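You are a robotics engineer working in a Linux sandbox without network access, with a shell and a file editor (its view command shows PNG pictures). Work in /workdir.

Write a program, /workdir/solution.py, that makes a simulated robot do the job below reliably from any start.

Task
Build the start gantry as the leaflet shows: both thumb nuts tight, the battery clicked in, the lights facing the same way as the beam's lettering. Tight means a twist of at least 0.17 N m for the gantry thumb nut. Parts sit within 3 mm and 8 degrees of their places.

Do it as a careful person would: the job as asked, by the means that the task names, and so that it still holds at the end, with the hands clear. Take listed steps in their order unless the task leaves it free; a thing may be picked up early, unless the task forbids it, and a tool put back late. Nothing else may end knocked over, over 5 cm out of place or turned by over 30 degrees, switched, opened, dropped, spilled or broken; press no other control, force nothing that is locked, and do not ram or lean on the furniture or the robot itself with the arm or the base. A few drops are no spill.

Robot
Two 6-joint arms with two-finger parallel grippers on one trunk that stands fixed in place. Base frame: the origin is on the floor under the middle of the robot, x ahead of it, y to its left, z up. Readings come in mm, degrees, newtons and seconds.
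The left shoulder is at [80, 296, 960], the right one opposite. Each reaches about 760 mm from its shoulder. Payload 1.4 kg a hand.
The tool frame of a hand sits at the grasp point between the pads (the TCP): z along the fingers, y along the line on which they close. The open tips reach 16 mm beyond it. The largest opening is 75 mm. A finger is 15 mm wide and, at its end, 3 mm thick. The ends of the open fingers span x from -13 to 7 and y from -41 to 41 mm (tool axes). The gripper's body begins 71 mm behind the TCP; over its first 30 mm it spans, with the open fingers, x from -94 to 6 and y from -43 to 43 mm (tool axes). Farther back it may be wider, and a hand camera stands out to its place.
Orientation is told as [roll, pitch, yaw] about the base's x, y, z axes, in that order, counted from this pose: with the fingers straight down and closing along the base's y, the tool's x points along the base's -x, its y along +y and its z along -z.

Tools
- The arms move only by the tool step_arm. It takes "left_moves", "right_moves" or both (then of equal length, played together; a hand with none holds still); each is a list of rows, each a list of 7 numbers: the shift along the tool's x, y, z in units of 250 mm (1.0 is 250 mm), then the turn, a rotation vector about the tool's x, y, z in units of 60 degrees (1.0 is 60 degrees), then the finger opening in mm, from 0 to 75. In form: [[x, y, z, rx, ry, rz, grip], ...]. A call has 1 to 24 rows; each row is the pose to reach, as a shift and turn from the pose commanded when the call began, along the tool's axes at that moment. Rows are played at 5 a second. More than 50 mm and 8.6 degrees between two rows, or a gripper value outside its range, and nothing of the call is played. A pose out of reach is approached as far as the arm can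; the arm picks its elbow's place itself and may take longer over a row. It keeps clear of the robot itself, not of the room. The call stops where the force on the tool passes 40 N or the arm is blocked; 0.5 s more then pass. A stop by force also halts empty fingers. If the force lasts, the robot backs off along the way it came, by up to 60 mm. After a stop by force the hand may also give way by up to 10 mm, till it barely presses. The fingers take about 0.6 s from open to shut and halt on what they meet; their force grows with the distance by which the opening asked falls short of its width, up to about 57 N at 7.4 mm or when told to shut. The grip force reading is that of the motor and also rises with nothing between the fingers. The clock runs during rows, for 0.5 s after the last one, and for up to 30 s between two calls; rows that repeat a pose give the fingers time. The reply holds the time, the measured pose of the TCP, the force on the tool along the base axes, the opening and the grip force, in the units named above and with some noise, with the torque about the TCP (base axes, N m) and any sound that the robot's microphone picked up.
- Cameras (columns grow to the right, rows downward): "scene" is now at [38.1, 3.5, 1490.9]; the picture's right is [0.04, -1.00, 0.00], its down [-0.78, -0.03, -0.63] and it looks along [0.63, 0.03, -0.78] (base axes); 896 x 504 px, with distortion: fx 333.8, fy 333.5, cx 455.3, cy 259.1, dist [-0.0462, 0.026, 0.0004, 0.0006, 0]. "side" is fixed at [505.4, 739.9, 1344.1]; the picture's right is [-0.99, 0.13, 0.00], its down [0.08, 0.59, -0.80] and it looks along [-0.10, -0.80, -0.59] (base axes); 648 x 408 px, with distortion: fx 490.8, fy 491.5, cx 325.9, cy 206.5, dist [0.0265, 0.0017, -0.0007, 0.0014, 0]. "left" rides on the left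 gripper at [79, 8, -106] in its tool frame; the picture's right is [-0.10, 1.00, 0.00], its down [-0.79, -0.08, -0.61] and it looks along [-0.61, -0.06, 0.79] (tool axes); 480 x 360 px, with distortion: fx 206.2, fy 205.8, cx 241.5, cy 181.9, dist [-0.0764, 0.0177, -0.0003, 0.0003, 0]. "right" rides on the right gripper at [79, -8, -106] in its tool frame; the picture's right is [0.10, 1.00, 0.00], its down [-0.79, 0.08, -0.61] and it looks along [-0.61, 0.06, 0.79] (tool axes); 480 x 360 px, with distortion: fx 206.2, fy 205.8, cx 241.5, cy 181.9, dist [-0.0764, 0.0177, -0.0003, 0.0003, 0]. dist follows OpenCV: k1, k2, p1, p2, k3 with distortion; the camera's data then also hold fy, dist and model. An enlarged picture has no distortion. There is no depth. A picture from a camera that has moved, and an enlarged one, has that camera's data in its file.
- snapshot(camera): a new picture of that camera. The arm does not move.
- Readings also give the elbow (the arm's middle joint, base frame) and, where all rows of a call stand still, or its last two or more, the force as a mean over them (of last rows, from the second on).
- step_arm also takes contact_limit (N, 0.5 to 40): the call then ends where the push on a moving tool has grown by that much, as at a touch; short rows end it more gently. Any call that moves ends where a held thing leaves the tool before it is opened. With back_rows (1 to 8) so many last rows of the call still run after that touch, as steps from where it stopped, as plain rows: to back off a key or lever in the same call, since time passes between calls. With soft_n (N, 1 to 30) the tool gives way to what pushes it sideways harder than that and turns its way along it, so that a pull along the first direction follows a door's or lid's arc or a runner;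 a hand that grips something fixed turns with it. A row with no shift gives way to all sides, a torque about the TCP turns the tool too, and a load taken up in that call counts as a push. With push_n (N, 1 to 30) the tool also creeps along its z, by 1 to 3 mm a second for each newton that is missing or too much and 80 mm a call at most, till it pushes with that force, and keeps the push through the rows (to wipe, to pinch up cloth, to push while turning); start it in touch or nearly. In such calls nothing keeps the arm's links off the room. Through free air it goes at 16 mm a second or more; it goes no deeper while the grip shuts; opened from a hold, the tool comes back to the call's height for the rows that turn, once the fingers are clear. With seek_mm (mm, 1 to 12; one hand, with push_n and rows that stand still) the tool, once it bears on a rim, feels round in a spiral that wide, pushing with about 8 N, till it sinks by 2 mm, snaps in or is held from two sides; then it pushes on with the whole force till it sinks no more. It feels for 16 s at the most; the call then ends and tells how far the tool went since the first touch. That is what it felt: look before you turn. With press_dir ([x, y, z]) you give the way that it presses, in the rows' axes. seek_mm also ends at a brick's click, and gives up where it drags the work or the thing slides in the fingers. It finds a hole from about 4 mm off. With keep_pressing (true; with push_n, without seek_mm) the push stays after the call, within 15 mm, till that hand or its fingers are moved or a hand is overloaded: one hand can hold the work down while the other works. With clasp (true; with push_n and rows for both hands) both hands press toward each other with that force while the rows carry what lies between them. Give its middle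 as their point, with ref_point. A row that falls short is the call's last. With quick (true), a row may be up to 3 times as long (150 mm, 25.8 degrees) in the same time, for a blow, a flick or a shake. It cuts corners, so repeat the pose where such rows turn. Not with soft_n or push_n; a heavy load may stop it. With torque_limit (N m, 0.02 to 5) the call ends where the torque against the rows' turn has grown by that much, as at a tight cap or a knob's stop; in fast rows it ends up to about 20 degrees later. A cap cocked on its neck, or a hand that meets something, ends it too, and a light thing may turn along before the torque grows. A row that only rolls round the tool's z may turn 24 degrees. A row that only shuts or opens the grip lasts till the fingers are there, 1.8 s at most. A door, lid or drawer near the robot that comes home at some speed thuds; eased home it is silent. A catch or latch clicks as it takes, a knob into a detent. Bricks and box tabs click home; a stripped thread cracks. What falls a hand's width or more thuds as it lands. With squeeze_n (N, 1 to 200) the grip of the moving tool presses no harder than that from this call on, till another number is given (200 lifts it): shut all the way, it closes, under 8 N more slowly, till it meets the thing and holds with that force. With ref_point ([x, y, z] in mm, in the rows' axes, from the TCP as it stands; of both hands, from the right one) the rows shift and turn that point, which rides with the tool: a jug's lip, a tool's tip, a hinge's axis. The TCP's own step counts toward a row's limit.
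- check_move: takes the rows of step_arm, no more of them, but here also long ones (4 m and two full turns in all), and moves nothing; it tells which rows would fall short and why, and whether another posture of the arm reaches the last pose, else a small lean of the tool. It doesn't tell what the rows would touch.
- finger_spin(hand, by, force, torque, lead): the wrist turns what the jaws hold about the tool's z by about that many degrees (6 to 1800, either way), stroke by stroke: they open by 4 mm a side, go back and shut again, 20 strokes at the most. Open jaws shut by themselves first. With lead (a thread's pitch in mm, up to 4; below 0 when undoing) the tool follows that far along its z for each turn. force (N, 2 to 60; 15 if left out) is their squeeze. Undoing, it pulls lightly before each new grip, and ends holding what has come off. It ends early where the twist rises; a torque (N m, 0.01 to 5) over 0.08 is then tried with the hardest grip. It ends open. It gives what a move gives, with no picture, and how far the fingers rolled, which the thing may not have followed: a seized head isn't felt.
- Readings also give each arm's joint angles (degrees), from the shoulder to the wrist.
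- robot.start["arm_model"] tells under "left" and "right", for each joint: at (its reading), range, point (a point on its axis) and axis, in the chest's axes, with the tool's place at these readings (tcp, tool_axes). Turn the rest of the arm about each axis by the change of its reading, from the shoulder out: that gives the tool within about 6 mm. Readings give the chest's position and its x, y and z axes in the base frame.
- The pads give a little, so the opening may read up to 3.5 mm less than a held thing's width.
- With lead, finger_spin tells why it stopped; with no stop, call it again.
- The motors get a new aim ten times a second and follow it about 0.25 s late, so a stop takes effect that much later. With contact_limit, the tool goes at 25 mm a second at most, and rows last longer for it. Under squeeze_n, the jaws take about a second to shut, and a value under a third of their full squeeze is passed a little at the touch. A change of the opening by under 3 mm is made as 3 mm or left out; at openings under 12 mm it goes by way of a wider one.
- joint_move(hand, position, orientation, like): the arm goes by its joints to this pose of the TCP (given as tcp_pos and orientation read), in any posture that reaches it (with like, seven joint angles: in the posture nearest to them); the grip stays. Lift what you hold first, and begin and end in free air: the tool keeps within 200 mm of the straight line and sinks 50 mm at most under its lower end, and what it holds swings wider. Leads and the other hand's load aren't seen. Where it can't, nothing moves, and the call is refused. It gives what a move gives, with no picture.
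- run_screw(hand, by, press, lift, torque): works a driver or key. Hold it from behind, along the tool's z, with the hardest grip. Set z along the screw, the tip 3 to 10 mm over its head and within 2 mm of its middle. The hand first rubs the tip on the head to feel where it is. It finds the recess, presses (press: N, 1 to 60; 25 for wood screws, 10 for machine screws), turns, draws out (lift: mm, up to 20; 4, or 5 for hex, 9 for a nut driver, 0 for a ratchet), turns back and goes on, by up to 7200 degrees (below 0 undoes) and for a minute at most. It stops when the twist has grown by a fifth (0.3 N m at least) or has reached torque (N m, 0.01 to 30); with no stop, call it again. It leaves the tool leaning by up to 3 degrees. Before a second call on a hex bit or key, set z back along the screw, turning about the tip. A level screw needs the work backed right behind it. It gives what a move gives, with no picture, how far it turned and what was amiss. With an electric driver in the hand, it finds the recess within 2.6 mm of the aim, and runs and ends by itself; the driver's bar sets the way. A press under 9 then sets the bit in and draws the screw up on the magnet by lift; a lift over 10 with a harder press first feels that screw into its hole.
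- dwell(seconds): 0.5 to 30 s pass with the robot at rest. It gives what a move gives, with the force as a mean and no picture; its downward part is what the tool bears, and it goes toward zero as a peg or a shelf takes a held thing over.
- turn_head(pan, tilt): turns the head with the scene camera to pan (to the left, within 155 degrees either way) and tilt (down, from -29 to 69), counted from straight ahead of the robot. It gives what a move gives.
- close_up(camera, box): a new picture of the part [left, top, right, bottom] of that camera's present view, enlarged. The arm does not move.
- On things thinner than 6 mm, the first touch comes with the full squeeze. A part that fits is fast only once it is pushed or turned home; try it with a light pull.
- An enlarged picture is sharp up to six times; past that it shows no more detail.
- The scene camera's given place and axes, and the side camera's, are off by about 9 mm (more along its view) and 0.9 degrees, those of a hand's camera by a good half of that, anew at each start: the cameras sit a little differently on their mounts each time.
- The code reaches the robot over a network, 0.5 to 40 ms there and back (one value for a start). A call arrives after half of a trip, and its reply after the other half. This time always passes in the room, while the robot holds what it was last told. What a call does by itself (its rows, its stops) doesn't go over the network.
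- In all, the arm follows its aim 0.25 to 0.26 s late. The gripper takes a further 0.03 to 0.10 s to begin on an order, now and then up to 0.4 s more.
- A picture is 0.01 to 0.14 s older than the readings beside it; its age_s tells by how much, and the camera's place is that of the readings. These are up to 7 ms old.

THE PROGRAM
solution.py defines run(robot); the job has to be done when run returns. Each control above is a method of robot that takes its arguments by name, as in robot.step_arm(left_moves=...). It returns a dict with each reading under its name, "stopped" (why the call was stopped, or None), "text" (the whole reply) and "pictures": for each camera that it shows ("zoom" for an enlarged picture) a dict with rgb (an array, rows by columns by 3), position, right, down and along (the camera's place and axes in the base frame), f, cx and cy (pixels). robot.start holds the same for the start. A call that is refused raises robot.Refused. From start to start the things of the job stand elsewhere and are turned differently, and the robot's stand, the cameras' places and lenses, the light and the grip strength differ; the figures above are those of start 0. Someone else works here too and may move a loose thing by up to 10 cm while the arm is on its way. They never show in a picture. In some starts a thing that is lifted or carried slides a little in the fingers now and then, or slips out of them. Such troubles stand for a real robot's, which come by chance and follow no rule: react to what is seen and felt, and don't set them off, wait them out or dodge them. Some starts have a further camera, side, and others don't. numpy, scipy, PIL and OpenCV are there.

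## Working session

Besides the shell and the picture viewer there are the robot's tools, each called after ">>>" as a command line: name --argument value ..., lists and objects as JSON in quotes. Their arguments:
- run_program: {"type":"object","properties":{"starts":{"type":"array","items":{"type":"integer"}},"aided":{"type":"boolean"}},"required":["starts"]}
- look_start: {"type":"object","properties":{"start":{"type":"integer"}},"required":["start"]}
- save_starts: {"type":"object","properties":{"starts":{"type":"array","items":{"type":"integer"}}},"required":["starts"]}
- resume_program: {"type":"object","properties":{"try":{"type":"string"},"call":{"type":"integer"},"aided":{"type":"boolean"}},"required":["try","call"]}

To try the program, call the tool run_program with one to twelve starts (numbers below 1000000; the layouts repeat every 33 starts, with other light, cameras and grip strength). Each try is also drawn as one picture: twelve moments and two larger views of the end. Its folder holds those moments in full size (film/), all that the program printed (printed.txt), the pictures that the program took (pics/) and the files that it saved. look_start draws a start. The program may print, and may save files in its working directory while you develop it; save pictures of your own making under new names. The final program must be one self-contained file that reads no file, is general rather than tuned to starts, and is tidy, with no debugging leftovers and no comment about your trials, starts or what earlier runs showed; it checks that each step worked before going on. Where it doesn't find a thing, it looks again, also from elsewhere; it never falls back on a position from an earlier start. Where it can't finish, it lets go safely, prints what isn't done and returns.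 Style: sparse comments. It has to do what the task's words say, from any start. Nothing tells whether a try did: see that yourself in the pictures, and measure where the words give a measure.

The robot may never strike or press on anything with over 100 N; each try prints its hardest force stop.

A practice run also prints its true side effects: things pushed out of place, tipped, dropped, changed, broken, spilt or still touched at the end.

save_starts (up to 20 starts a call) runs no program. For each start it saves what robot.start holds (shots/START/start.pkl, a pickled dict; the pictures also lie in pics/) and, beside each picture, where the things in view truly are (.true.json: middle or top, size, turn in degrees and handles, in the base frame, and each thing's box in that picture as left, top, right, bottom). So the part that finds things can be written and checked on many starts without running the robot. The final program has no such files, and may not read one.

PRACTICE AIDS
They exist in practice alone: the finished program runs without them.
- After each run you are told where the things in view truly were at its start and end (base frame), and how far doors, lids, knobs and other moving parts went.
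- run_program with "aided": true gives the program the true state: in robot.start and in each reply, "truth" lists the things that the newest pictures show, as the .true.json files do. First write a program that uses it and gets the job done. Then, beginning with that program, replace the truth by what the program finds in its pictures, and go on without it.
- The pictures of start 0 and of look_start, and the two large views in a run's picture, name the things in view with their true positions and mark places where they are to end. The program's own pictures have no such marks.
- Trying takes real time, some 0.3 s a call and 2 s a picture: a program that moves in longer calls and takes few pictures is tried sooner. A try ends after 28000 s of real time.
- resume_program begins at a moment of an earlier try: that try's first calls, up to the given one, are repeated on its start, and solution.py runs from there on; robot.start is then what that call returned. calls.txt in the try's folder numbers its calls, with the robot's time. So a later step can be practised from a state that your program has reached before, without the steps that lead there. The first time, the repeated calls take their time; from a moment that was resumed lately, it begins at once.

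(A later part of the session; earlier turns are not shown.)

```bash
cd /workdir && tail -n +331 src/i_*.py; cat exp/e11.py exp/e14.py
```

```text
                self.belief.loosen(name, sliding(0.15, 0.2))
                both |= bool(eyes.pursue([close], name, sliding(3, 4)) and found)
            else:
                both |= bool(eyes.measure([close], name) and found)
        return both

    def post_witness(self, hand, name, S):
        """Brings the other hand's camera to where it sees from the side what this hand's sees only in depth."""
        arm, other, seat = self.arms[hand], OTHER[hand], self.seats[name]
        mouths, tool = self.mouths(name, S), self.tool(name, S, seat.entry + 3)
        point, (q, low) = mouths.mean(0), arm.path([tool, self.tool(name, S, 0)])
        options = np.array(self.viewpoints(other, point, 240 + 0.4 * np.ptp(mouths[:, 1]), 25, (0.1, 0.7)))
        if len(options):
            options = options[World(self.eyes, other, [], low).clearance(options, self.arms[other].width) > 20]
        if not len(options):
            return [hand + ' camera', SCENE]
        eyes = (fk(other, options) @ tf(MOUNT))[:, :3, 3]
        merit = np.linalg.norm(np.cross(unit(eyes - point), unit(apply(tool, MOUNT) - point)), axis=1)
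        merit -= np.linspace(0, 0.15, len(options))
        for shape, T in [(Balls(hand, q, arm.width), tf()), (self.eyes.shape(hand), tool)] + [
                (self.things[thing].shape, T) for thing, T in self.layout(seat.parent)]:
            for spot in point + np.outer((3, 12), EZ):
                merit -= 0.4 * shape.hides(apply(inv(T), eyes), apply(inv(T), spot))
        self.note(f'witness merit {merit.max():.2f} of {len(options)} from {eyes[merit.argmax()] - point}')  #D
        self.travel(other, options[merit.argmax()])
        self.look(other, 'base')
        return [hand + ' camera', other + ' camera']

    def line_up(self, hand, name, S, cameras, aside):
        """Holds a part just over its mouth, so that the shoulder alone would lower it in."""
        arm, entry = self.arms[hand], self.seats[name].entry
        arm.line(self.tool(name, S, entry + 5), speed=8)
        for k in range(4):
            if not self.watch(cameras, name, S) and not self.watch([SCENE], name, S):
                raise Trouble(f'the {name} was not seen over its place')
            tip = self.belief.local[name][:3, 3]
            way = arm.arc(tip)
            if arm.settle(tf(3 * way + aside) @ self.tool(name, S, entry), tip, 0.3 + 0.05 * k, 1.3, 1.2,
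                          0.25 if name == 'beam' else 1.2, way=way):
                break
        self.note(f'aligned {k} {self.offset(name, S) / SC} way {way[:2]} sd {np.sqrt(np.diag(self.belief.doubt(self.seats[name].parent, name))) / SC}')  #D

    def within(self, name, S, height):
        """Whether a part is in line with its seat, and lower over it than that."""
        off = self.offset(name, S)
        return off[2] < height and np.linalg.norm(off[:2]) < 4

    def enter(self, hand, name, S, cameras):
        """Lowers a part into its mouth, and rubs it about if it bears on the rim. Returns whether it is in."""
        arm, inside, tip = self.arms[hand], self.seats[name].inside, self.belief.local[name][:3, 3]
        arm.sink(12, tip)
        self.note(f'sunk {self.offset(name, S) / SC}')  #D
        if not self.within(name, S, inside):
            arm.wiggle(tip, 1.5, 4)
            self.note(f'wiggled {self.offset(name, S) / SC}')  #D
        self.jostle()
        self.watch(cameras, name, S)
        self.note(f'seen {self.offset(name, S) / SC}')  #D
        entered = self.within(name, S, inside)
        self.feel(hand, name, S, entered)
        return entered

    def feel(self, hand, name, S, entered):
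        """Mends the one thing that the hand's camera judges badly, a part's distance, by what the part has met."""
        seat, off = self.seats[name], self.offset(name, S)
        if len(seat.tips) == 1 and seat.entry > 5 and (entered or abs(off[2] - seat.entry) < 5):
            sight = np.r_[2 * unit(self.belief.local[name][:3, 3] - MOUNT) * (1, 0, 1), 0, 0, 0]
            self.belief.loosen(name, np.outer(sight, sight))
            felt = tf(S[:3, 3] + (seat.entry - 0.4) * EZ, turn(off[3:]) @ S[:3, :3])
            self.belief.observe(seat.parent, name, felt,
                                np.linalg.inv(variance((0.5, 0.5, 1e3) if entered else (1e3, 1e3, 0.5), 1e3)))
            self.note(f'felt {self.offset(name, S) / SC}')  #D

    def run_home(self, hand, name, S, cameras):
        """Takes a part that has entered all the way down. Returns whether it got there."""
        arm, tip = self.arms[hand], self.belief.local[name][:3, 3]
        for level in (90, 14, 0):
            if level < self.offset(name, S)[2] - 8:
                arm.line(self.tool(name, S, level), speed=8)
                self.jostle()
                self.watch(cameras, name, S)
                self.note(f'lowered {self.offset(name, S) / SC}')  #D
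        for again in range(3):
            if again:
                arm.wiggle(tip, 1.5, 6)
            arm.press(8, tip)
            self.jostle()
            self.watch(cameras, name, S)
            self.note(f'pressed {self.offset(name, S) / SC}')  #D
            if self.within(name, S, 1.2):
                return True
        return False

    def insert(self, name, hand, S):
        arm, seat = self.arms[hand], self.seats[name]
        self.park(OTHER[hand])
        self.travel(hand, arm.path([self.tool(name, S, seat.entry + 20)])[0])
        self.check_hold(hand, name)
        self.look(hand, seat.parent)
        cameras = self.post_witness(hand, name, S)
        for each in self.arms.values():
            each.heard = ''
        for attempt in range(6):
            self.line_up(hand, name, S, cameras, rz(2.4 * attempt) @ EX * 0.3 * attempt * (attempt > 1))
            if self.enter(hand, name, S, cameras) and self.run_home(hand, name, S, cameras):
                break
            arm.relax()
        else:
            raise Trouble(f'the {name} did not go in')
        arm.relax()
        self.jostle()
        self.release(hand, name, seat.parent)
        self.fitted[name] = S
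        if not (name == 'battery' and self.clicked()):
            self.confirm(name, cameras)

    def confirm(self, name, cameras=()):
        """Makes sure that a fitted part sits in its seat, from these cameras or else from wherever it shows."""
        seat, S = self.seats[name], self.fitted[name]
        self.belief.put(name, seat.parent, S, variance((1, 1, 2), (2, 2, 3)))
        seen = self.watch(cameras, name, S) or self.watch([SCENE], name, S)
        for hand in sorted(SIDE, key=lambda hand: -SIDE[hand] * self.pose(name)[1, 3]) if not seen else ():
            self.park(OTHER[hand])
            for q in self.viewpoints(hand, self.eyes.corners(name).mean(0), 220, 25, (0.3, 0.9))[:9:4]:
                if not seen:
                    self.travel(hand, q)
                    seen = self.watch([hand + ' camera'], name, S)
        off = self.offset(name, S)
        self.note(f'seated {seen} {off / SC}')  #D
        if seen and self.within(name, S, 2.5) and np.linalg.norm(off[3:5]) < 6 * RAD:
            return self.belief.put(name, seat.parent, S, seat.play)
        del self.fitted[name]
        self.belief.hand_over(name, None)
        if not seen:
            self.eyes.known.remove(name)
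        raise Trouble(f'the {name} does not sit in its place')

    # ------------------------------------------------------------ making parts fast

    def stroke(self, hand, name):
        """The joint angles of the longest clockwise stroke round a nut, and the grasp that begins it."""
        N = tf(self.pose(name)[:3, 3])
        angles = np.arange(360, -361, -7.8) * RAD
        tools = np.array([N @ tf(R=rz(a)) @ NUT_GRASP for a in angles])
        path = self.arms[hand].solve(tools)
        good = room(path) > 0.5
        good[good] = self.worlds(self.layout(name))[hand].clearance(path[good], NUT_WIDTH + OPENING) > -2 if good.any() else []
        runs = [list(run) for ok, run in itertools.groupby(range(len(path)), lambda k: good[k]) if ok]
        run = max(runs, key=len, default=[])
        return tools[run], path[run]

    def tighten(self, hand, name):
        """Twists a nut harder and harder in a firm grip. Returns whether it stood the torque."""
        arm, turned, torques = self.arms[hand], 0.0, [0.0]
        self.shut(hand, name, NUT_WIDTH)
        for k in range(40):
            turned += arm.twist(min(0.42 + 0.015 * k, 0.8), 3)
            torques.append(arm.reply[hand + '_moment'][2])
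            if min(torques[-2:]) > NUT_TORQUE or turned > (50 if max(torques) > 0.15 else 12):
                break
        self.note(f'twists {np.array(torques)} turned {turned:.1f}')  #D
        arm.relax()
        return min(torques[-2:]) > NUT_TORQUE

    def screw(self, name):
        """Runs a nut down stroke by stroke, in a light grip that would slip at the seat, and then tightens it."""
        hand = max(SIDE, key=lambda hand: len(self.stroke(hand, name)[0]))
        arm, cameras = self.arms[hand], [hand + ' camera']
        S = tf(np.r_[self.fitted[name][:2, 3], NUT_SEAT])
        tools, path = self.stroke(hand, name)
        self.note(f'== screw {name} {hand} stroke {7.8 * len(path)}')  #D
        if len(path) < 6:
            raise Trouble(f'no hand can turn the {name}')
        self.park(OTHER[hand])
        self.approach(hand, name, inv(self.pose(name)) @ tools[2], NUT_WIDTH + OPENING)
        stalled = False
        for _ in range(4000 // len(path) // 7):
            tools, path = self.stroke(hand, name)
            arm.settle(tools[0], across=1.5, up=1.2, tilt=3, yaw=25, tries=2)
            if stalled and self.tighten(hand, name):
                break
            self.shut(hand, name, NUT_WIDTH, 14)
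            commands, way = arm.commands(self.stroke(hand, name)[1][1 + 4 * stalled:], -3)
            try:
                arm.send(commands[:-1], way, torque_limit=0.1)
                stalled = np.linalg.norm(gap(arm.pose, tools[-1])[:2]) > 5
            except Stopped as e:
                self.note(f'stopped {e}'[:70])  #D
                stalled = True
            self.note(f'stroke off {gap(arm.pose, tools[-1]) / SC} lag {(ik(hand, arm.aim) - arm.read)[5] / RAD:.1f} m {arm.reply[hand + "_moment"][2]}')  #D
            arm.fingers(NUT_WIDTH + OPENING)
            self.jostle()
            self.belief.loosen(name, variance((0.1, 0.1, 0.7), (0.2, 0.2, 0)))
            self.wind_back(hand, name)
            self.watch(cameras, name, S)
            self.fitted[name] = raised(S, self.offset(name, S)[2])
            stalled |= self.offset(name, S)[2] < -0.3
            self.note(f'   nut {self.offset(name, S)[:3]} base {self.pose("base")[:2, 3]} {heading(self.pose("base")) / RAD:.1f}')  #D
        else:
            raise Trouble(f'the {name} did not come tight')
        self.let_go(hand)
        self.fitted[name] = S
        self.confirm(name, cameras)

    def wind_back(self, hand, name):
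        arm, path = self.arms[hand], self.stroke(hand, name)[1]
        arm.follow(path[max(np.linalg.norm(path - arm.q, axis=1).argmin() - 1, 0)::-1], 48)

    def clicked(self):
        return any(sound in arm.heard for arm in self.arms.values() for sound in ('snap', 'click'))

    def click_in(self, name):
        """Takes a part that stands in its socket from above, where the wrist bears least, and presses till it clicks."""
        grasps, options = self.grasps[name], []
        for (hand, world), twin in itertools.product(self.worlds(self.layout(name)).items(), self.things[name].twins):
            T = self.pose(name) @ twin
            cost = grasps.table(world, [T], 10)[0] + grasps.costs
            options += [(cost[g] + abs(jacobian(hand, ik(hand, T @ grasps.poses[g]), T[:3, 3])[2, 3:]).max() / 15,
                         hand, twin @ grasps.poses[g], grasps.widths[g]) for g in np.nonzero(np.isfinite(cost))[0]]
        if not options:
            raise Trouble(f'no hand can press the {name}')
        cost, hand, G, width = min(options, key=lambda option: option[0])
        self.note(f'== click {hand} cost {cost:.1f} tilt {math.acos(-G[2, 2]) / RAD:.0f}')  #D
        arm = self.arms[hand]
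        self.park(OTHER[hand])
        self.approach(hand, name, G, width + OPENING)
        self.shut(hand, name, width)
        tip = apply(inv(arm.pose), self.pose(name)[:3, 3])
        for force in range(9, 34, 3):
            arm.press(force, tip)
            self.note(f'pressed {force} {apply(arm.pose, tip) - self.pose(name)[:3, 3]} {arm.reply[hand + "_contact_force"]}')  #D
            if self.clicked():
                break
        arm.relax()
        self.let_go(hand)
        if not self.clicked():
            raise Trouble(f'the {name} did not click')

    def let_go(self, hand):
        self.arms[hand].fingers(self.arms[hand].width + OPENING)
        self.jostle()
        self.withdraw(hand)

    def step(self, name):
        if name not in self.fitted:
            self.mount(name)
        elif not (name == 'battery' and self.clicked()):
            self.confirm(name)
        if name.startswith('nut'):
            self.screw(name)
        if name == 'battery':
            if not self.clicked():
                self.click_in(name)
            self.fitted[name] = raised(self.fitted[name], BEAM - self.fitted[name][2, 3])
            self.belief.put(name, 'beam', self.fitted[name], self.seats[name].play)
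        self.done.append(name)

    def build(self):
        self.persist(self.get_ready)
        self.persist(self.make_room)
        for name in self.seats:
            self.persist(self.step, name)
        for hand in SIDE:
            self.park(hand)
def run(robot):
    r = Log(robot); j = Builder(r); t0 = time.process_time()
    try: j.build()
    except Trouble as e: print('GAVE UP', e)
    except Exception: print(traceback.format_exc()[-600:])
    r.save(); print('cpu', round(time.process_time() - t0))
CK, FIRST = '/workdir/runs/017_start7/ck0644_stepbattery.pkl', 'battery'
def run(robot):
    r, j = resumed(robot, CK)
    try:
        names = list(j.seats)
        for name in names[names.index(FIRST):]: j.persist(j.step, name)
        for hand in SIDE: j.park(hand)
    except Trouble as e: print('GAVE UP', e)
    except Exception: print(traceback.format_exc()[-900:])
    r.save()
```

```bash
cd /workdir && cat lg.sh br.sh mt.py st.py exp/devtools.py replay.py
```

```text
#!/bin/bash
# lg.sh RUN START [a]: notes of a run (a = with vision lines)
f=runs/$1_start$2/log.txt; [ -f $f ] || { echo "no $f"; exit; }
if [ -z "$3" ]; then grep -v '^      f' $f; else cat $f; fi | sed -E 's/ +/ /g; s/\[ /[/g; s/([0-9]\.[0-9])[0-9]+/\1/g' | cut -c1-150
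#!/bin/bash
# br.sh RUN: brief of each start: troubles, sounds, stops, last line
for d in runs/$1_start*; do s=${d##*start}; echo "## $s: $(./lg.sh $1 $s | grep -E 'TROUBLE|SAYS|REFUSED|afresh|shove|gone' | sed -E 's/^ ?([0-9]+) \[[0-9]+\]/\1/; s/TROUBLE the/T/; s/does not lie as expected/unexp/' | cut -c1-${2:-70} | head -${3:-14} | tr '\n' '|')"; done
"""mt.py RUN k1 k2 ... : montage of trace pictures, each scaled to 480 wide"""
import sys,glob,cv2,numpy as np
d='runs/%s_start%s'%tuple(sys.argv[1].split(':'))
ims=[]
for k in sys.argv[2:]:
    f=glob.glob(f'{d}/f{int(k):03d}_*')[0] if k.isdigit() else f'{d}/{k}'
    im=cv2.imread(f);s=480/im.shape[1];im=cv2.resize(im,None,fx=s,fy=s,interpolation=cv2.INTER_AREA)
    o=np.zeros((360,480,3),np.uint8);o[:im.shape[0]]=im[:360];cv2.putText(o,k[-20:],(2,354),0,.5,(0,255,255),1);ims.append(o)
c=min(len(ims),3 if len(ims)!=4 else 2)
while len(ims)%c: ims.append(np.zeros_like(ims[0]))
cv2.imwrite('v/m.png',np.vstack([np.hstack(ims[i:i+c]) for i in range(0,len(ims),c)]))
"""offline: a Builder from a checkpoint"""
from dev import *
exec(open('/workdir/exp/devtools.py').read())
Hands.note=lambda s,t:print(t)
Eyes.trace=lambda *a:None
class Dummy:
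    start={};Refused=Exception
def state(p): return resumed(Dummy(),glob.glob(p)[0])[1]


import pickle, time, sys, traceback
class Log:
    before = 0
    def __init__(s, robot):
        s.r = robot; s.log = []; s.start = robot.start; s.Refused = robot.Refused; s.t = 0; s.n = 0; s.add('start', {}, robot.start)
    def add(s, n, k, r):
        d = {a: b for a, b in r.items() if a != 'pictures'}
        d['pics'] = {c: {a: b for a, b in p.items() if a != 'rgb'} for c, p in r.get('pictures', {}).items()}
        s.t = r.get('t', s.t); s.log.append((n, k, d))
    def save(s): pickle.dump(s.log, open('log.pkl', 'wb'))
    def __getattr__(s, n):
        def f(**k):
            try: r = getattr(s.r, n)(**k)
            except s.Refused as e:
                s.add(n, k, {'refused': str(e)}); open('log.txt', 'a').write(f'REFUSED {n} {e}\n'); raise
            s.add(n, k, r)
            odd = [l for l in r.get('text', '').splitlines() if n != 'close_up' and not l.startswith(('t:', 'left', 'right', 'chest', 'head', 'stops so', 'taken', 'stopped ', 'stopped in'))]
            if odd or r.get('stopped'): open('log.txt', 'a').write(f'{s.t:5.0f} [{len(s.log)}] SAYS {(r.get("stopped") or "")[:90]} {odd}\n'[:300].rstrip() + '\n')
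            return r
        return f
np.set_printoptions(precision=2, suppress=True, linewidth=200)
SC = np.array([1, 1, 1, RAD, RAD, RAD])
def _trace(self, views, name, best, blockers, tried=()):
    view = views[0]; im = np.clip(view.image[..., ::-1], 0, 255).astype(np.uint8).copy()
    shape = table_shape() if name == 'table' else self.shape(name)
    e = seen_edges(view, shape, best.pose, blockers, .5)
    if e is not None:
        for (u, v), k in zip(e['uv'], edge_terms(view, e, best.pose, .2)[3]): cv2.circle(im, (int(u*16), int(v*16)), 10, (0,255,0) if k > .5 else (255,0,255), -1, cv2.LINE_AA, 4)
    n = len(self.robot.log); off = gap(best.pose, self.belief.pose(name)) / SC if name in self.known + list(SIDE) else np.zeros(6)
    text = f'{n} t{self.robot.t:.0f} {view.camera[:5]} {name} b{best.backed:.2f} c{best.coloured:.2f} L{best.length:.0f}'
    cv2.putText(im, text, (2, 13), 0, .45, (0,0,255), 1); cv2.putText(im, str(off.round(1)), (2, 28), 0, .45, (0,0,255), 1)
    self.k = getattr(self, 'k', 0) + 1
    cv2.imwrite(f'f{self.k:03d}_{name.replace(" ", "")}.jpg', im, [cv2.IMWRITE_JPEG_QUALITY, 85])
    open('log.txt', 'a').write(f'      f{self.k:03d} {text} {off.round(1)}{" id" if tried else ""}\n')
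def _note(self, text):
    open('log.txt', 'a').write(f'{self.robot.t:5.0f} [{len(self.robot.log)}] {text}\n')
if 'Eyes' in globals(): Eyes.trace = _trace
if 'Hands' in globals(): Hands.note = _note
def checkpoint(j, tag):
    n = len(j.robot.log) - 1 + getattr(j.robot, 'before', 0)
    s = dict(belief=j.belief.__dict__, eyes={k: getattr(j.eyes, k) for k in ('known', 'phantoms', 'wood')},
             lenses={c: {k: (v.shape if k == 'rgb' else v) for k, v in p.items()} for c, p in j.eyes.lenses.items()},
             arms={h: {k: ({a: b for a, b in v.items() if a != 'pictures'} if k == 'reply' else v) for k, v in a.__dict__.items() if k not in ('robot', 'belief')} for h, a in j.arms.items()},
             job={k: v for k, v in j.__dict__.items() if k in ('fitted', 'site', 'done')}, n=n)
    pickle.dump(s, open(f'ck{n:04d}_{tag.replace(" ", "")}.pkl', 'wb'))
def resumed(robot, path):
    s = pickle.load(open(path, 'rb')); r = Log(robot); r.before = s['n']
    pics = {c.split()[0]: dict(p, rgb=np.zeros(p['rgb'], np.uint8)) for c, p in s['lenses'].items()}
    r.start = dict(s['arms']['left']['reply'], **{k: v for k, v in s['arms']['right']['reply'].items() if k.startswith('right')}, pictures=pics)
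    j = Builder(r); j.belief.__dict__.update(s['belief']); j.eyes.__dict__.update(s['eyes']); j.__dict__.update(s['job'])
    for h, a in j.arms.items(): a.__dict__.update(s['arms'][h])
    return r, j
if 'Builder' in globals():
    _persist = Builder.persist
    def _kept(self, step, *args):
        checkpoint(self, step.__name__ + ''.join(args)); return _persist(self, step, *args)
    Builder.persist = _kept
"""Replays a run's logged replies against its own solution.py (or the current one): rp(dir, hook)"""
import pickle,glob,os,sys,cv2,numpy as np,tempfile
from ld import load
class End(BaseException): pass
class Replay:
    class Refused(Exception): pass
    def __init__(s,d,upto=None):
        s.d=os.path.abspath(d);s.l=load(s.d);s.i=0;s.upto=upto or len(s.l)-1
        s.start=dict(s.l[0][2]);s.start['pictures']={c:dict(p,rgb=cv2.imread(f'{s.d}/pics/000_{c}.png')[...,::-1].copy()) for c,p in s.start['pics'].items()}
    def __getattr__(s,n):
        def f(**k):
            s.i+=1
            if s.i>s.upto or s.l[s.i][0]!=n: raise End(f'{s.i} {n}')
            r=dict(s.l[s.i][2]);r.pop('last',0)
            if 'refused' in r: raise s.Refused(r['refused'])
            r['pictures']={c:dict(p,file=r['file'],rgb=cv2.imread(r['file'])[...,::-1].copy()) for c,p in r['pics'].items()}
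            return r
        return f
def rp(d,hook=None,upto=None,code=None):
    r=Replay(d,upto);g={'__name__':'x'};src=open(code or d+'/solution.py').read();exec(compile(src,'solution.py','exec'),g)
    g['Log'].save=lambda s:None
    for c in ('Hands',):
        init=g[c].__init__
        def keep(s,*a,init=init): g['J']=s;init(s,*a)
        g[c].__init__=keep
    if hook: hook(g)
    here=os.getcwd();os.makedirs('/workdir/v/rp',exist_ok=True);os.chdir('/workdir/v/rp');[os.remove(f) for f in glob.glob('*')]
    try: g['run'](r)
    except End as e: print('replay ended at',e)
    finally: os.chdir(here)
    return g
```

```bash
cd /workdir && ./lg.sh 024 2 | awk '$1>1000' | cut -c1-190 | head -150
```

```text
 1015 [819] stroke off [-0.8 0.7 -0.9 0.0 -0.0 0.6] lag 1.5 m 0.0
 1024 [824] nut [-0.1 -0.0 2.2] base [349.5 0.7] 90.2
 1032 [827] SAYS stopped in row 15 (right hand): the torque grew by the amount asked; the commanded pose is []
 1033 [828] stopped stopped in row 15 (right hand): the torque grew by the amount 
 1033 [828] stroke off [-0.4 0.6 -0.6 1. 0.0 147.2] lag 0.4 m 0.0
 1037 [832] nut [-0.1 -0.0 1.8] base [349.7 0.1] 90.2
 1039 [833] width 23.9 of 25.2 force 50.4
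 1054 [847] twists [0. 0.2 0.2 0.2 0.2 0.3 0.2 0.2 0.3 0.3 0.3 0.3 0.3 0.3 0.4] turned 16.5
 1058 [852] seated True [0.1 0.0 0.7 0.9 -1.2 0.1]
 1058 [853] == battery: left cost 12.7 tilt 0 stop [460.0 11.5 748.5 ]
 1078 [867] width 45.0 of 46.0 force 50.5
 1092 [879] put down at height -1.1 off [-7.1 2.8 -0.5 0.4 0.5 1.0]
 1095 [884] == battery: right cost 8.9 tilt 15 stop [531.5 -340.0 748.5 ]
 1110 [892] TROUBLE the battery is not free to be taken so
 1114 [896] ['green light'] seem gone in scene camera
 1114 [896] == battery: right cost 10.7 tilt 1 stop [311.5 -319.9 748.5 ]
 1128 [908] width 25.3 of 26.0 force 50.0
 1148 [920] put down at height 0.1 off [-6.7 1.1 0.5 0.2 2.0 -0.1]
 1152 [925] == battery: right cost 4.6 tilt 30 stop None
 1172 [938] width 25.5 of 26.0 force 50.0
 1181 [944] witness merit 0.9 of 7 from [14.9 226.1 67.7]
 1212 [987] aligned 3 [0.3 0.3 4.4 -1.2 0.0 0.2] way [0.1 0.1] sd [0.3 0.5 0.4 0.1 0.2 0.2]
 1214 [988] sunk [-0.7 -2.0 1.7 -1.6 0.6 -0.3]
 1218 [989] wiggled [-0.7 -0.7 0.5 -1.5 1.0 -0.1]
 1218 [993] seen [-0.3 0.3 0.8 -1.6 0.9 -0.0]
 1220 [998] pressed [-0.2 0.3 0.5 -1.4 1.0 0.0]
 1226 [1006] seated True [-0.2 0.3 3.2 -2.2 1.4 -1.0]
 1226 [1006] TROUBLE the battery does not sit in its place
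 1228 [1009] == battery: right cost 1.2 tilt 31 stop None
 1242 [1019] width 25.3 of 26.0 force 50.3
 1245 [1024] witness merit 1.0 of 2 from [44.0 226.0 57.1 ]
 1255 [1038] aligned 1 [0.5 -0.1 4.5 0.0 -0. -0.7] way [0.1 0.1] sd [0.1 0.1 0.1 0.1 0.2 0.2]
 1257 [1039] sunk [-0.0 0.1 0.7 0.4 0.4 -0.7]
 1257 [1043] seen [0.0 0.0 0.9 0.6 0.4 -0.8 ]
 1259 [1048] pressed [-0.0 0.0 0.8 0.6 0.4 -0.7]
 1265 [1056] seated True [-1.9 1.8 2.6 0.5 2.2 -7.9]
 1265 [1056] TROUBLE the battery does not sit in its place
 1270 [1060] == battery: right cost 1.2 tilt 29 stop None
 1282 [1069] width 25.5 of 26.0 force 49.9
 1285 [1074] witness merit 0.9 of 4 from [44. 226.0 57.0]
 1296 [1089] aligned 1 [0.4 -0.2 5.1 -0.2 -0.1 0.5] way [0.1 0.1] sd [0.1 0.1 0.1 0.1 0.2 0.2]
 1298 [1090] sunk [0.0 0.2 0.7 0.2 0.2 0.5]
 1298 [1094] seen [-0.0 -0.0 1.4 0.0 0.1 0.5]
 1303 [1106] aligned 1 [0.2 -0.1 4.6 -0.1 -0.2 -0.0] way [0.1 0.1] sd [0.1 0.1 0.1 0.1 0.2 0.2]
 1305 [1107] sunk [0.1 0.3 0.5 0.3 0.1 -0.0]
 1305 [1111] seen [-0.0 -0.0 0.9 0.2 0.1 -0.0]
 1306 [1116] pressed [-0.0 0.0 0.7 0.3 0.1 -0.0]
 1312 [1124] seated True [0.0 0.0 3.0 0.9 0.3 0.0]
 1312 [1124] TROUBLE the battery does not sit in its place
 1316 [1128] == battery: right cost 1.2 tilt 28 stop None
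 1328 [1137] width 25.5 of 26.0 force 50.6
 1332 [1142] witness merit 1.0 of 2 from [43.9 226.1 57.0]
 1342 [1160] aligned 2 [0.7 -0.7 5.3 -0.2 -0.1 0.2 ] way [0.1 0.1] sd [0.1 0.1 0.1 0.1 0.2 0.2]
 1344 [1161] sunk [0.1 0.0 0.4 0.3 0.3 0.2]
 1344 [1165] seen [0.0 -0.0 0.9 0.3 0.3 0.2]
 1346 [1170] pressed [0.0 -0.0 0.9 0.4 0.3 0.2]
 1351 [1178] seated True [-2.2 2.1 2.4 0.7 2.3 -8.1]
 1351 [1178] == click right cost 1.5 tilt 15
 1372 [1193] width 16.3 of 17.0 force 50.0
 1373 [1194] pressed 9 [-0.7 -0.1 -2.1] [0.2, 0.3, 8.5]
 1375 [1195] pressed 12 [-0.8 -0.1 -2.7] [0.0, -0.7, 10.4]
 1376 [1196] pressed 15 [-1.1 -0.3 -3.7] [0.3, -0.1, 12.7]
 1377 [1197] pressed 18 [-1.4 -0.1 -4.2] [-1.4, 0.1, 16.1]
 1379 [1198] pressed 21 [-1.7 -0.1 -5.9] [0.3, -0.4, 18.9]
 1380 [1199] pressed 24 [-2.2 -0.2 -6.7] [0.2, -1.0, 22.8]
 1381 [1200] SAYS ['heard: snap']
 1381 [1200] pressed 27 [-4.0 -1.0 -11.1] [0.3, -1.5, 24.8]
 1385 [1204] == red light: right cost 1.4 tilt 15 stop None
 1394 [1212] width 22.0 of 23 force 49.5
 1409 [1236] aligned 2 [0.0 -0.4 14.7 -0.1 0.6 0.5] way [0.1 0.1] sd [0.1 0.2 0.2 0.4 0.1 0.1]
 1411 [1237] sunk [-0.3 0.2 5.0 0.8 1.3 0.4]
 1411 [1241] seen [-0.1 0.1 5.1 0.7 1.4 0.5]
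 1411 [1241] felt [-0.0 0.1 5.0 0.7 1.4 0.5]
 1413 [1246] pressed [-0.1 0.1 0.4 1.0 1.8 0.5]
 1418 [1254] seated True [0.1 -0.0 0.2 0.0 -0.3 1.1]
 1418 [1255] == green light: right cost 2.0 tilt 15 stop None
 1436 [1265] width 23.2 of 24 force 49.7
 1444 [1271] witness merit 0.9 of 4 from [44.5 226.9 57.5]
 1457 [1291] aligned 2 [0.0 -0.1 14.2 -0.1 0.1 -0.2] way [0.1 0.1] sd [0.1 0.1 0.1 0.1 0.2 0.2]
 1459 [1292] sunk [-0.0 1.0 2.7 0.7 1. -0.1]
 1459 [1296] seen [-0.2 0.2 2.8 0.7 0.9 -0.2]
 1459 [1296] felt [-0.2 0.0 2.6 0.7 0.9 -0.2]
 1460 [1301] pressed [-0.2 0.1 0.7 0.7 0.9 -0.2]
 1466 [1309] seated True [0.2 -0.1 0.3 -0.4 -0.0 -0.6]
 1466 [1310] == yellow light: right cost 5.6 tilt 15 stop [298.7 -240.7 740. ]
 1489 [1325] width 22.4 of 23 force 50.1
 1499 [1336] put down at height 0.2 off [-4.9 12.8 0.4 2.8 1.8 0.2 ]
 1503 [1343] == yellow light: right cost 10.9 tilt 30 stop [480. -20. 753.]
 1521 [1357] width 23.2 of 24 force 50.3
 1536 [1369] put down at height 9.4 off [1.7 2.4 9.4 0.2 -0.4 0.0]
 1540 [1374] == yellow light: left cost 6.1 tilt 45 stop [539.2 238.7 740. ]
 1561 [1389] width 23.0 of 24 force 50.0
 1574 [1400] put down at height -0.7 off [-6.2 4.8 -0.5 0.6 1.1 0.0]
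 1578 [1405] == yellow light: left cost 1.3 tilt 30 stop None
 1592 [1415] width 22.0 of 23 force 49.8
 1598 [1420] witness merit 0.9 of 1 from [-171.0 -130.0 96.7]
 1610 [1442] aligned 2 [-0.3 -0.2 15.1 -0.2 -0.7 0.4] way [0.1 -0.1] sd [0.1 0.1 0.1 0.2 0.1 0.1]
 1612 [1443] sunk [0.9 0.7 4.6 0.6 -1.8 0.4]
 1612 [1447] seen [1.0 0.3 4.7 0.5 -1.5 0.4]
 1612 [1447] felt [0.0 0.2 4.1 0.5 -1.5 0.4]
 1614 [1452] pressed [1.1 0.1 0.7 0.4 -1.6 0.3]
 1619 [1460] seated True [0.6 -0.1 0.5 -0.7 -0.3 0.2]
 1619 [1461] == flag: right cost 7.1 tilt 30 stop [350.4 72.2 871.1]
 1642 [1476] width 16.7 of 18 force 49.7
 1649 [1481] witness merit 0.9 of 8 from [45.0 226.8 57.3]
 1656 [1490] TROUBLE the flag was not seen over its place
 1673 [1503] put down at height 2.7 off [-1.4 -0.2 2.7 -0.4 0.2 -0.8]
 1700 [1538] TROUBLE no way was found to bring the flag to its place
 1704 [1541] TROUBLE no way was found to bring the flag to its place
 1706 [1544] TROUBLE no way was found to bring the flag to its place
 1709 [1547] TROUBLE no way was found to bring the flag to its place
 1711 [1550] TROUBLE no way was found to bring the flag to its place
 1714 [1553] TROUBLE no way was found to bring the flag to its place
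```

```bash
cd /workdir && ./lg.sh 024 2 a | awk '/ 1220 \[998/,/ 1228 /' | cut -c1-120; ./lg.sh 024 2 a | awk '/ 1259 \[1048/,/ 1265 .*TROUBLE/' | cut -c1-120;  ./lg.sh 024 2 a | awk '/ 1619 \[1461/,/ 1700 /' | cut -c1-120
```

```text
 1220 [998] pressed [-0.2 0.3 0.5 -1.4 1.0 0.0]
 f457 1004 t1226 right beam b0.7 c0.9 L1107 [-0.7 -1.1 0. -0.4 -0.1 -0.2]
 f458 1004 t1226 right battery b0.8 c0.6 L240 [0.7 0.1 3.1 -1.5 -2.2 0.6]
 f459 1006 t1226 left beam b0.8 c0.9 L516 [0.6 0.3 -0.5 0.1 0. 0. ]
 f460 1006 t1226 left battery b0.7 c0.7 L121 [-0.6 -0.2 -0. -0. -0.3 -1.8]
 1226 [1006] seated True [-0.2 0.3 3.2 -2.2 1.4 -1.0]
 1226 [1006] TROUBLE the battery does not sit in its place
 1228 [1009] == battery: right cost 1.2 tilt 31 stop None
 1259 [1048] pressed [-0.0 0.0 0.8 0.6 0.4 -0.7]
 f485 1054 t1265 right beam b0.7 c0.9 L1192 [-0.2 0.3 -0.4 -0. 0.3 0.1]
 f486 1054 t1265 right battery b0.7 c0.7 L242 [-5.1 -0.5 4.2 -1.3 4. -1.7]
 f487 1056 t1265 left beam b0.6 c0.5 L578 [0.3 -0.2 0.2 -0. -0.1 -0. ]
 f488 1056 t1265 left battery b0.8 c0.8 L120 [0.9 -1.7 0. -1.6 -3.5 -6.3]
 1265 [1056] seated True [-1.9 1.8 2.6 0.5 2.2 -7.9]
 1265 [1056] TROUBLE the battery does not sit in its place
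 1619 [1461] == flag: right cost 7.1 tilt 30 stop [350.4 72.2 871.1]
 f686 1464 t1628 right flag b0.7 c0.2 L168 [0.2 1.3 -4.2 -0.6 0.8 0.4] id
 f687 1464 t1628 right flag b0.7 c0.2 L165 [-0.5 -0.6 -2. 0.1 0.3 -0.1]
 f688 1467 t1631 right flag b0.7 c0.2 L176 [-0. -0.1 -1. 0. 0.1 0.1]
 f689 1471 t1635 right flag b0.7 c0.0 L165 [-1. 0.7 -1. 0. 0.2 0.1]
 1642 [1476] width 16.7 of 18 force 49.7
 f690 1478 t1644 right flag b0.7 c-0.0 L152 [0.7 1.4 -0.6 0. -0. 0.5]
 f691 1480 t1649 right flag b0.6 c-0.1 L155 [-0.5 -0. 0.3 -0.1 1.3 0.3]
 f692 1481 t1649 right beam b0.7 c0.8 L650 [-1.1 0.4 -0.1 0.2 -0.2 -0.3]
 1649 [1481] witness merit 0.9 of 8 from [45.0 226.8 57.3]
 f693 1483 t1654 left base b0.8 c0.8 L859 [-0.7 -0.2 -0.3 0.1 0.3 0. ]
 f694 1486 t1656 right beam b0.7 c0.9 L800 [-1.2 0.9 0.2 0.1 0.1 0. ]
 f695 1486 t1656 right flag b0.6 c-0.9 L154 [-0.1 0.1 -0.4 -0. 0.5 0.2]
 f696 1486 t1656 right flag b0.6 c-0.9 L157 [0.1 0.1 -0.6 -0.1 1.2 0.2]
 f697 1488 t1656 left beam b0.5 c0.2 L345 [-1.5 -1.6 -0.6 0. -0. 0.1]
 f698 1488 t1656 left flag b0.6 c-0.7 L200 [-1.2 0. -1. -0. -0.1 0.2]
 f699 1488 t1656 left flag b0.6 c-0.6 L200 [-1.2 0.1 -1. 0. -0.1 0.1]
 f700 1490 t1656 scene beam b0.8 c0.7 L844 [0.6 0.8 0.4 0.1 -0.3 -0. ]
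 1656 [1490] TROUBLE the flag was not seen over its place
 f701 1494 t1664 right flag b0.7 c-0.1 L154 [0.4 0.5 -0.5 -0.2 -0.1 -0.1]
 f702 1495 t1664 right base b0.8 c0.7 L1091 [-1.4 1.8 0.4 0.2 -0.1 0.2]
 1673 [1503] put down at height 2.7 off [-1.4 -0.2 2.7 -0.4 0.2 -0.8]
 f703 1507 t1677 right flag b0.1 c-0.6 L160 [-6.2 -13.5 -1.1 -0.7 -1.3 5.2] id
 f704 1507 t1677 right flag b0.3 c0.3 L112 [-20.4 -36. -3.4 -0.2 0.7 -3. ]
 f705 1509 t1677 right flag b0.4 c0.2 L300 [0. 0. 0. 0. 0. 0.] id
 f706 1510 t1677 right flag b0.3 c0.8 L40 [0. 0. 0. 0. 0. 0.] id
 f707 1511 t1677 right flag b0.1 c0.2 L145 [0. 0. 0. 0. 0. 0.] id
 f708 1512 t1677 right flag b0.3 c0.7 L232 [0. 0. 0. 0. 0. 0.] id
 f709 1514 t1677 scene flag b0.1 c0.4 L150 [0. 0. 0. 0. 0. 0.] id
 f710 1515 t1677 scene flag b0.3 c-1.0 L30 [0. 0. 0. 0. 0. 0.] id
 f711 1516 t1677 scene flag b0.1 c0.4 L101 [0. 0. 0. 0. 0. 0.] id
 f712 1517 t1677 scene flag b0.4 c-0.2 L20 [0. 0. 0. 0. 0. 0.] id
 f713 1521 t1691 scene flag b0.1 c0.4 L91 [0. 0. 0. 0. 0. 0.] id
 f714 1522 t1691 scene flag b0.1 c0.4 L114 [0. 0. 0. 0. 0. 0.] id
 f715 1523 t1691 scene flag b0.3 c-0.5 L116 [0. 0. 0. 0. 0. 0.] id
 f716 1524 t1691 scene flag b0.1 c-0.3 L446 [0. 0. 0. 0. 0. 0.] id
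 f717 1526 t1695 right base b0.8 c0.6 L652 [3.1 -3.3 -0.4 -0.1 -0.4 -0.3]
 f718 1528 t1695 right flag b0.4 c0.3 L164 [0. 0. 0. 0. 0. 0.] id
 f719 1529 t1695 right flag b0.1 c0.1 L306 [0. 0. 0. 0. 0. 0.] id
 f720 1530 t1695 right flag b0.2 c-0.8 L169 [0. 0. 0. 0. 0. 0.] id
 f721 1531 t1695 right flag b0.2 c0.4 L108 [0. 0. 0. 0. 0. 0.] id
 f722 1533 t1700 right base b0.8 c0.8 L1667 [0.7 -1. -0.7 -0.1 0.1 -0. ]
 f723 1535 t1700 right flag b0.5 c0.2 L452 [0. 0. 0. 0. 0. 0.] id
 f724 1536 t1700 right flag b0.2 c0.3 L138 [0. 0. 0. 0. 0. 0.] id
 f725 1537 t1700 right flag b0.3 c0.1 L29 [0. 0. 0. 0. 0. 0.] id
 f726 1538 t1700 right flag b0.2 c0.3 L138 [0. 0. 0. 0. 0. 0.] id
 1700 [1538] TROUBLE no way was found to bring the flag to its place
```

```bash
cd /workdir && python3 mt.py 024:2 458 486 488 695 698 700
```

```text
(no output)
```

View /workdir/v/m.png

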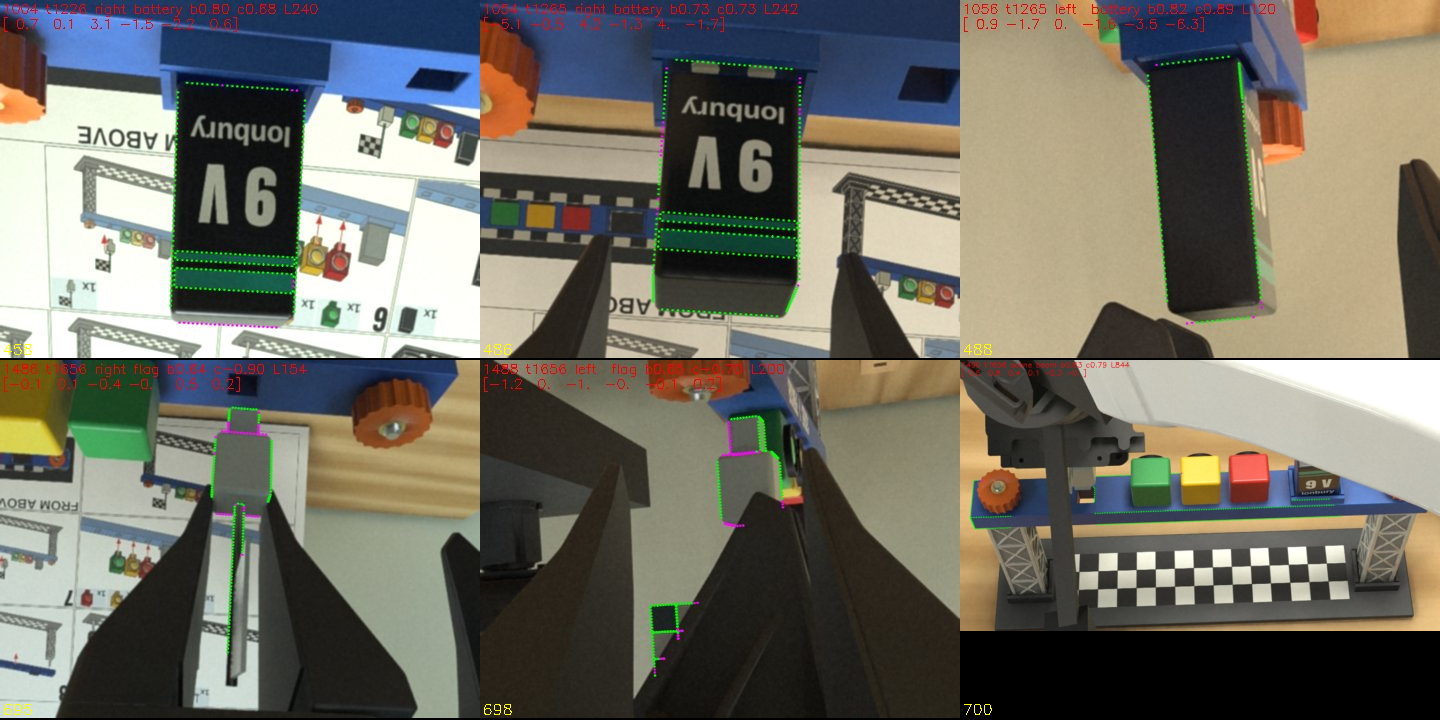

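```bash
cd /workdir && ./lg.sh 024 3 | awk '$1>985' | cut -c1-150 | head -60; grep -h -E 'pressed|snap|blocked|click' runs/01[89]_start*/log.txt runs/02[0-3]_start*/log.txt | sed -E 's/ +/ /g' | cut -c1-130 | head -70
```

```text
 996 [841] stroke off [2.2 3.6 -1.6 -0.1 -0.3 1.0] lag 1.5 m 0.0
 1004 [846] nut [-0.1 0.1 2.6] base [415.9 18.4] 81.0
 1019 [850] stroke off [1.9 3.5 -1.4 -0.1 -0.3 0.8] lag 1.3 m 0.0
 1028 [855] nut [-0.2 0.1 2.6] base [416.0 18.1] 81.0
 1035 [858] SAYS stopped in row 13 (left hand): the torque grew by the amount asked; the commanded pose is []
 1036 [859] stopped stopped in row 13 (left hand): the torque grew by the amount a
 1036 [859] stroke off [1.4 3.1 -0.2 0.9 -0.6 159.4] lag 0.8 m 0.1
 1040 [863] nut [-0.2 0.0 2.0] base [415.6 18.4] 81.0
 1042 [864] width 24.5 of 25.2 force 56.4
 1053 [874] twists [0. 0.2 0.2 0.3 0.3 0.3 0.3 0.3 0.3 0.3 0.3] turned 11.1
 1057 [879] seated True [0.2 0.0 0.9 0.2 -1.3 0.7 ]
 1057 [880] == battery: left cost 2.2 tilt 15 stop None
 1068 [890] width 25.4 of 26.0 force 55.7
 1076 [896] witness merit 0.9 of 14 from [-84.5 -209.7 69.0]
 1107 [939] aligned 3 [-0.2 -0.2 4.7 -3.1 -0.0 -0.0] way [0.0 -0.1] sd [0.3 0.4 0.4 0.1 0.2 0.2]
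 1108 [940] sunk [0.0 -0.4 1.5 -3.1 -0.1 0.1]
 1113 [941] wiggled [-0. -0.1 0.1 -3.0 -0.4 0.0]
 1113 [945] seen [0.0 -0.0 0.7 -3.1 -0.4 -0.1]
 1115 [950] pressed [0.0 0. 0.5 -3.1 -0.4 -0.2]
 1120 [958] seated True [0.0 -0.0 0.8 -1.6 -1.1 -0.1]
 1120 [958] == click right cost 1.8 tilt 15
 1136 [969] TROUBLE the battery is no longer there
 1140 [972] SAYS ['heard: thud, thud, thud']
 1163 [993] seated False [-0. -0. 0. 0. 0. 0.]
 1163 [993] TROUBLE the battery does not sit in its place
 1165 [996] ['green light'] seem gone in scene camera
 1170 [1002] ['green light'] seem gone in scene camera
 1175 [1009] ['green light'] seem gone in right camera
 1210 [1053] TROUBLE the battery was not found
 1213 [1056] ['green light'] seem gone in scene camera
 1218 [1062] ['green light'] seem gone in scene camera
 1222 [1069] ['green light'] seem gone in right camera
 1258 [1114] TROUBLE the battery was not found
 1261 [1117] ['green light'] seem gone in scene camera
 1265 [1123] ['green light'] seem gone in scene camera
 1270 [1130] ['green light'] seem gone in right camera
 1273 [1139] TROUBLE no way was found to bring the battery to its place
 1276 [1142] ['green light'] seem gone in scene camera
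 1276 [1142] TROUBLE no way was found to bring the battery to its place
 1278 [1145] ['green light'] seem gone in scene camera
 1278 [1145] TROUBLE no way was found to bring the battery to its place
 1026 [77] pressed [-0.07 0.08 -1.05 -0.19 0.62 -0.53]
 1032 [85] == click left cost 1.9 tilt 15
 1052 [99] pressed 10 [-0.21 0.49 -1.04] [1.5, -2.3, 9.8]
 1054 [100] pressed 14 [-0.39 0.74 -2.45] [0.2, 0.3, 11.9]
 1055 [101] SAYS ['heard: snap']
 1055 [101] pressed 18 [-0.58 1.13 -6.05] [2.0, -1.5, 17.9]
 1056 [102] pressed 22 [-0.97 1.11 -6.88] [-3.1, 1.3, 19.4]
 1058 [103] pressed 26 [-2.7 2.27 -9.04] [-0.6, 0.4, 24.4]
 1059 [104] pressed 30 [ -3.46 2.76 -13.42] [-0.4, -0.2, 28.3]
 1061 [105] pressed 34 [ -3.59 2.84 -14.33] [-3.3, 1.1, 31.6]
 1062 [106] SAYS stopped in row 1 (left hand): the arm was blocked; the commanded pose is now the measured []
 1062 [107] TROUBLE stopped in row 1 (left hand): the arm was blocked; the commanded pose is now the measured one
 1074 [117] == click left cost 1.9 tilt 15
 1086 [128] pressed 10 [-0.37 1.09 -1.23] [0.8, 0.3, 9.8]
 1088 [129] pressed 14 [-0.41 1.48 -1.73] [2.2, -0.5, 13.4]
 1089 [130] pressed 18 [-0.35 1.61 -2.39] [-1.8, -0.1, 17.2]
 1090 [131] pressed 22 [-0.53 2.02 -3.19] [-1.9, 1.1, 21.0]
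 1092 [132] pressed 26 [-2.19 2.8 -5.09] [-1.8, -0.2, 24.1]
 1093 [133] pressed 30 [-3.08 3.27 -9.8 ] [0.4, -0.2, 27.6]
 1095 [134] SAYS stopped in row 5 (left hand): the arm was blocked; the commanded pose is now the measured []
 1096 [135] TROUBLE stopped in row 5 (left hand): the arm was blocked; the commanded pose is now the measured one
 1153 [212] pressed [-0. -0.43 -2.03 -1.64 -1.15 -1.94]
 1158 [220] == click left cost 1.7 tilt 15
 1178 [233] pressed 10 [-0.13 0.47 -0.98] [2.9, -1.5, 9.1]
 1179 [234] pressed 14 [-0.42 1.2 -3.74] [0.7, -0.7, 13.1]
 1181 [235] pressed 18 [-0.58 1.26 -4.26] [0.8, -0.5, 17.2]
 1182 [236] pressed 22 [-0.88 1.36 -4.51] [2.0, -0.4, 21.3]
 1183 [237] pressed 26 [-2.41 2.2 -6.44] [0.4, -0.8, 25.2]
 1185 [238] pressed 30 [ -3.38 2.57 -10.47] [-0.1, -1.0, 28.7]
 1186 [239] pressed 34 [ -3.15 3.03 -11.39] [-0.7, 0.1, 30.9]
 1188 [240] pressed 38 [ -3.51 2.65 -11.78] [-1.2, 0.2, 36.5]
 1192 [243] TROUBLE the battery did not click
 1196 [248] == click left cost 1.7 tilt 15
 1204 [258] == click left cost 1.8 tilt 15
 1215 [269] pressed 10 [-0.51 0.62 -1.3 ] [0.2, 0.2, 8.4]
 1216 [270] pressed 14 [-0.85 0.58 -1.85] [0.4, -0.1, 12.9]
 1217 [271] pressed 18 [-1.14 0.56 -2.19] [1.7, -1.0, 19.1]
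 1219 [272] pressed 22 [-1.36 0.77 -2.76] [-0.7, 0.5, 20.7]
 1220 [273] pressed 26 [-3.2 1.8 -4.9] [-0.5, 1.0, 23.9]
 1221 [274] pressed 30 [-4.17 2.09 -9.14] [0.6, -0.8, 28.8]
 1223 [275] pressed 34 [-4.51 2.14 -9.75] [-1.5, 0.8, 32.1]
 1225 [276] SAYS stopped in row 5 (left hand): the arm was blocked; the commanded pose is now the measured []
 1226 [277] TROUBLE stopped in row 5 (left hand): the arm was blocked; the commanded pose is now the measured one
 1238 [287] == click left cost 1.9 tilt 15
 1253 [300] pressed 10 [-0.23 0.39 -0.96] [2.0, -1.6, 10.2]
 1254 [301] pressed 14 [-0.4 0.49 -1.4 ] [1.6, -0.6, 13.0]
 1256 [302] pressed 18 [-0.3 0.7 -2.1] [0.4, -0.6, 17.5]
 1257 [303] pressed 22 [-0.56 0.73 -2.64] [0.2, 0.3, 20.6]
 1258 [304] pressed 26 [-1.73 1.72 -4.03] [-2.2, 1.1, 23.7]
 1260 [305] pressed 30 [-2.95 2.11 -8.57] [0.7, 0.7, 27.6]
 1261 [306] pressed 34 [-3.27 2.25 -9.08] [-0.4, 0.0, 32.7]
 1263 [307] pressed 38 [-3.52 2.23 -9.47] [-0.1, 0.3, 36.3]
 1267 [310] TROUBLE the battery did not click
 1020 [70] pressed [-0.06 0.03 -1.01 0.2 -0.15 0.29]
 1025 [78] == click left cost 1.9 tilt 15
 1043 [90] pressed 9 [-0.49 0.58 -1.11] [-0.5, 0.3, 7.2]
 1044 [91] pressed 12 [-0.65 0.78 -1.59] [-1.3, -1.2, 9.6]
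 1045 [92] SAYS ['heard: snap']
 1045 [92] pressed 15 [-0.58 0.98 -5.64] [1.1, 0.2, 11.5]
 1081 [134] pressed [ 0.44 -0.32 0.74 -0.64 -1.09 0.38]
 1125 [190] pressed [ 0.52 -1.01 0.56 -0.85 -1.12 0.09]
 1215 [273] pressed [-0.58 -0.36 0.46 -1.69 1.4 0.37]
 461 [402] pressed [ 0.4 -0.04 0.07 0.34 -0.03 0.01]
 239 [214] pressed [ 0.24 0.19 0.07 -0.02 -0.13 0.11]
 303 [303] pressed [ 1.23 0.74 -0.43 0.44 -0.36 -0.02]
 370 [386] pressed [-0.39 0.33 -0.21 0.35 0.22 -0.11]
 239 [236] pressed [ 0.08 -0.28 0.53 -0.05 -0.03 0.22]
 304 [319] pressed [ 0.33 -0.39 0.04 0.1 -0.09 0.02]
 343 [372] pressed [-0.02 0.02 -0.18 0.38 -0.27 0.16]
```

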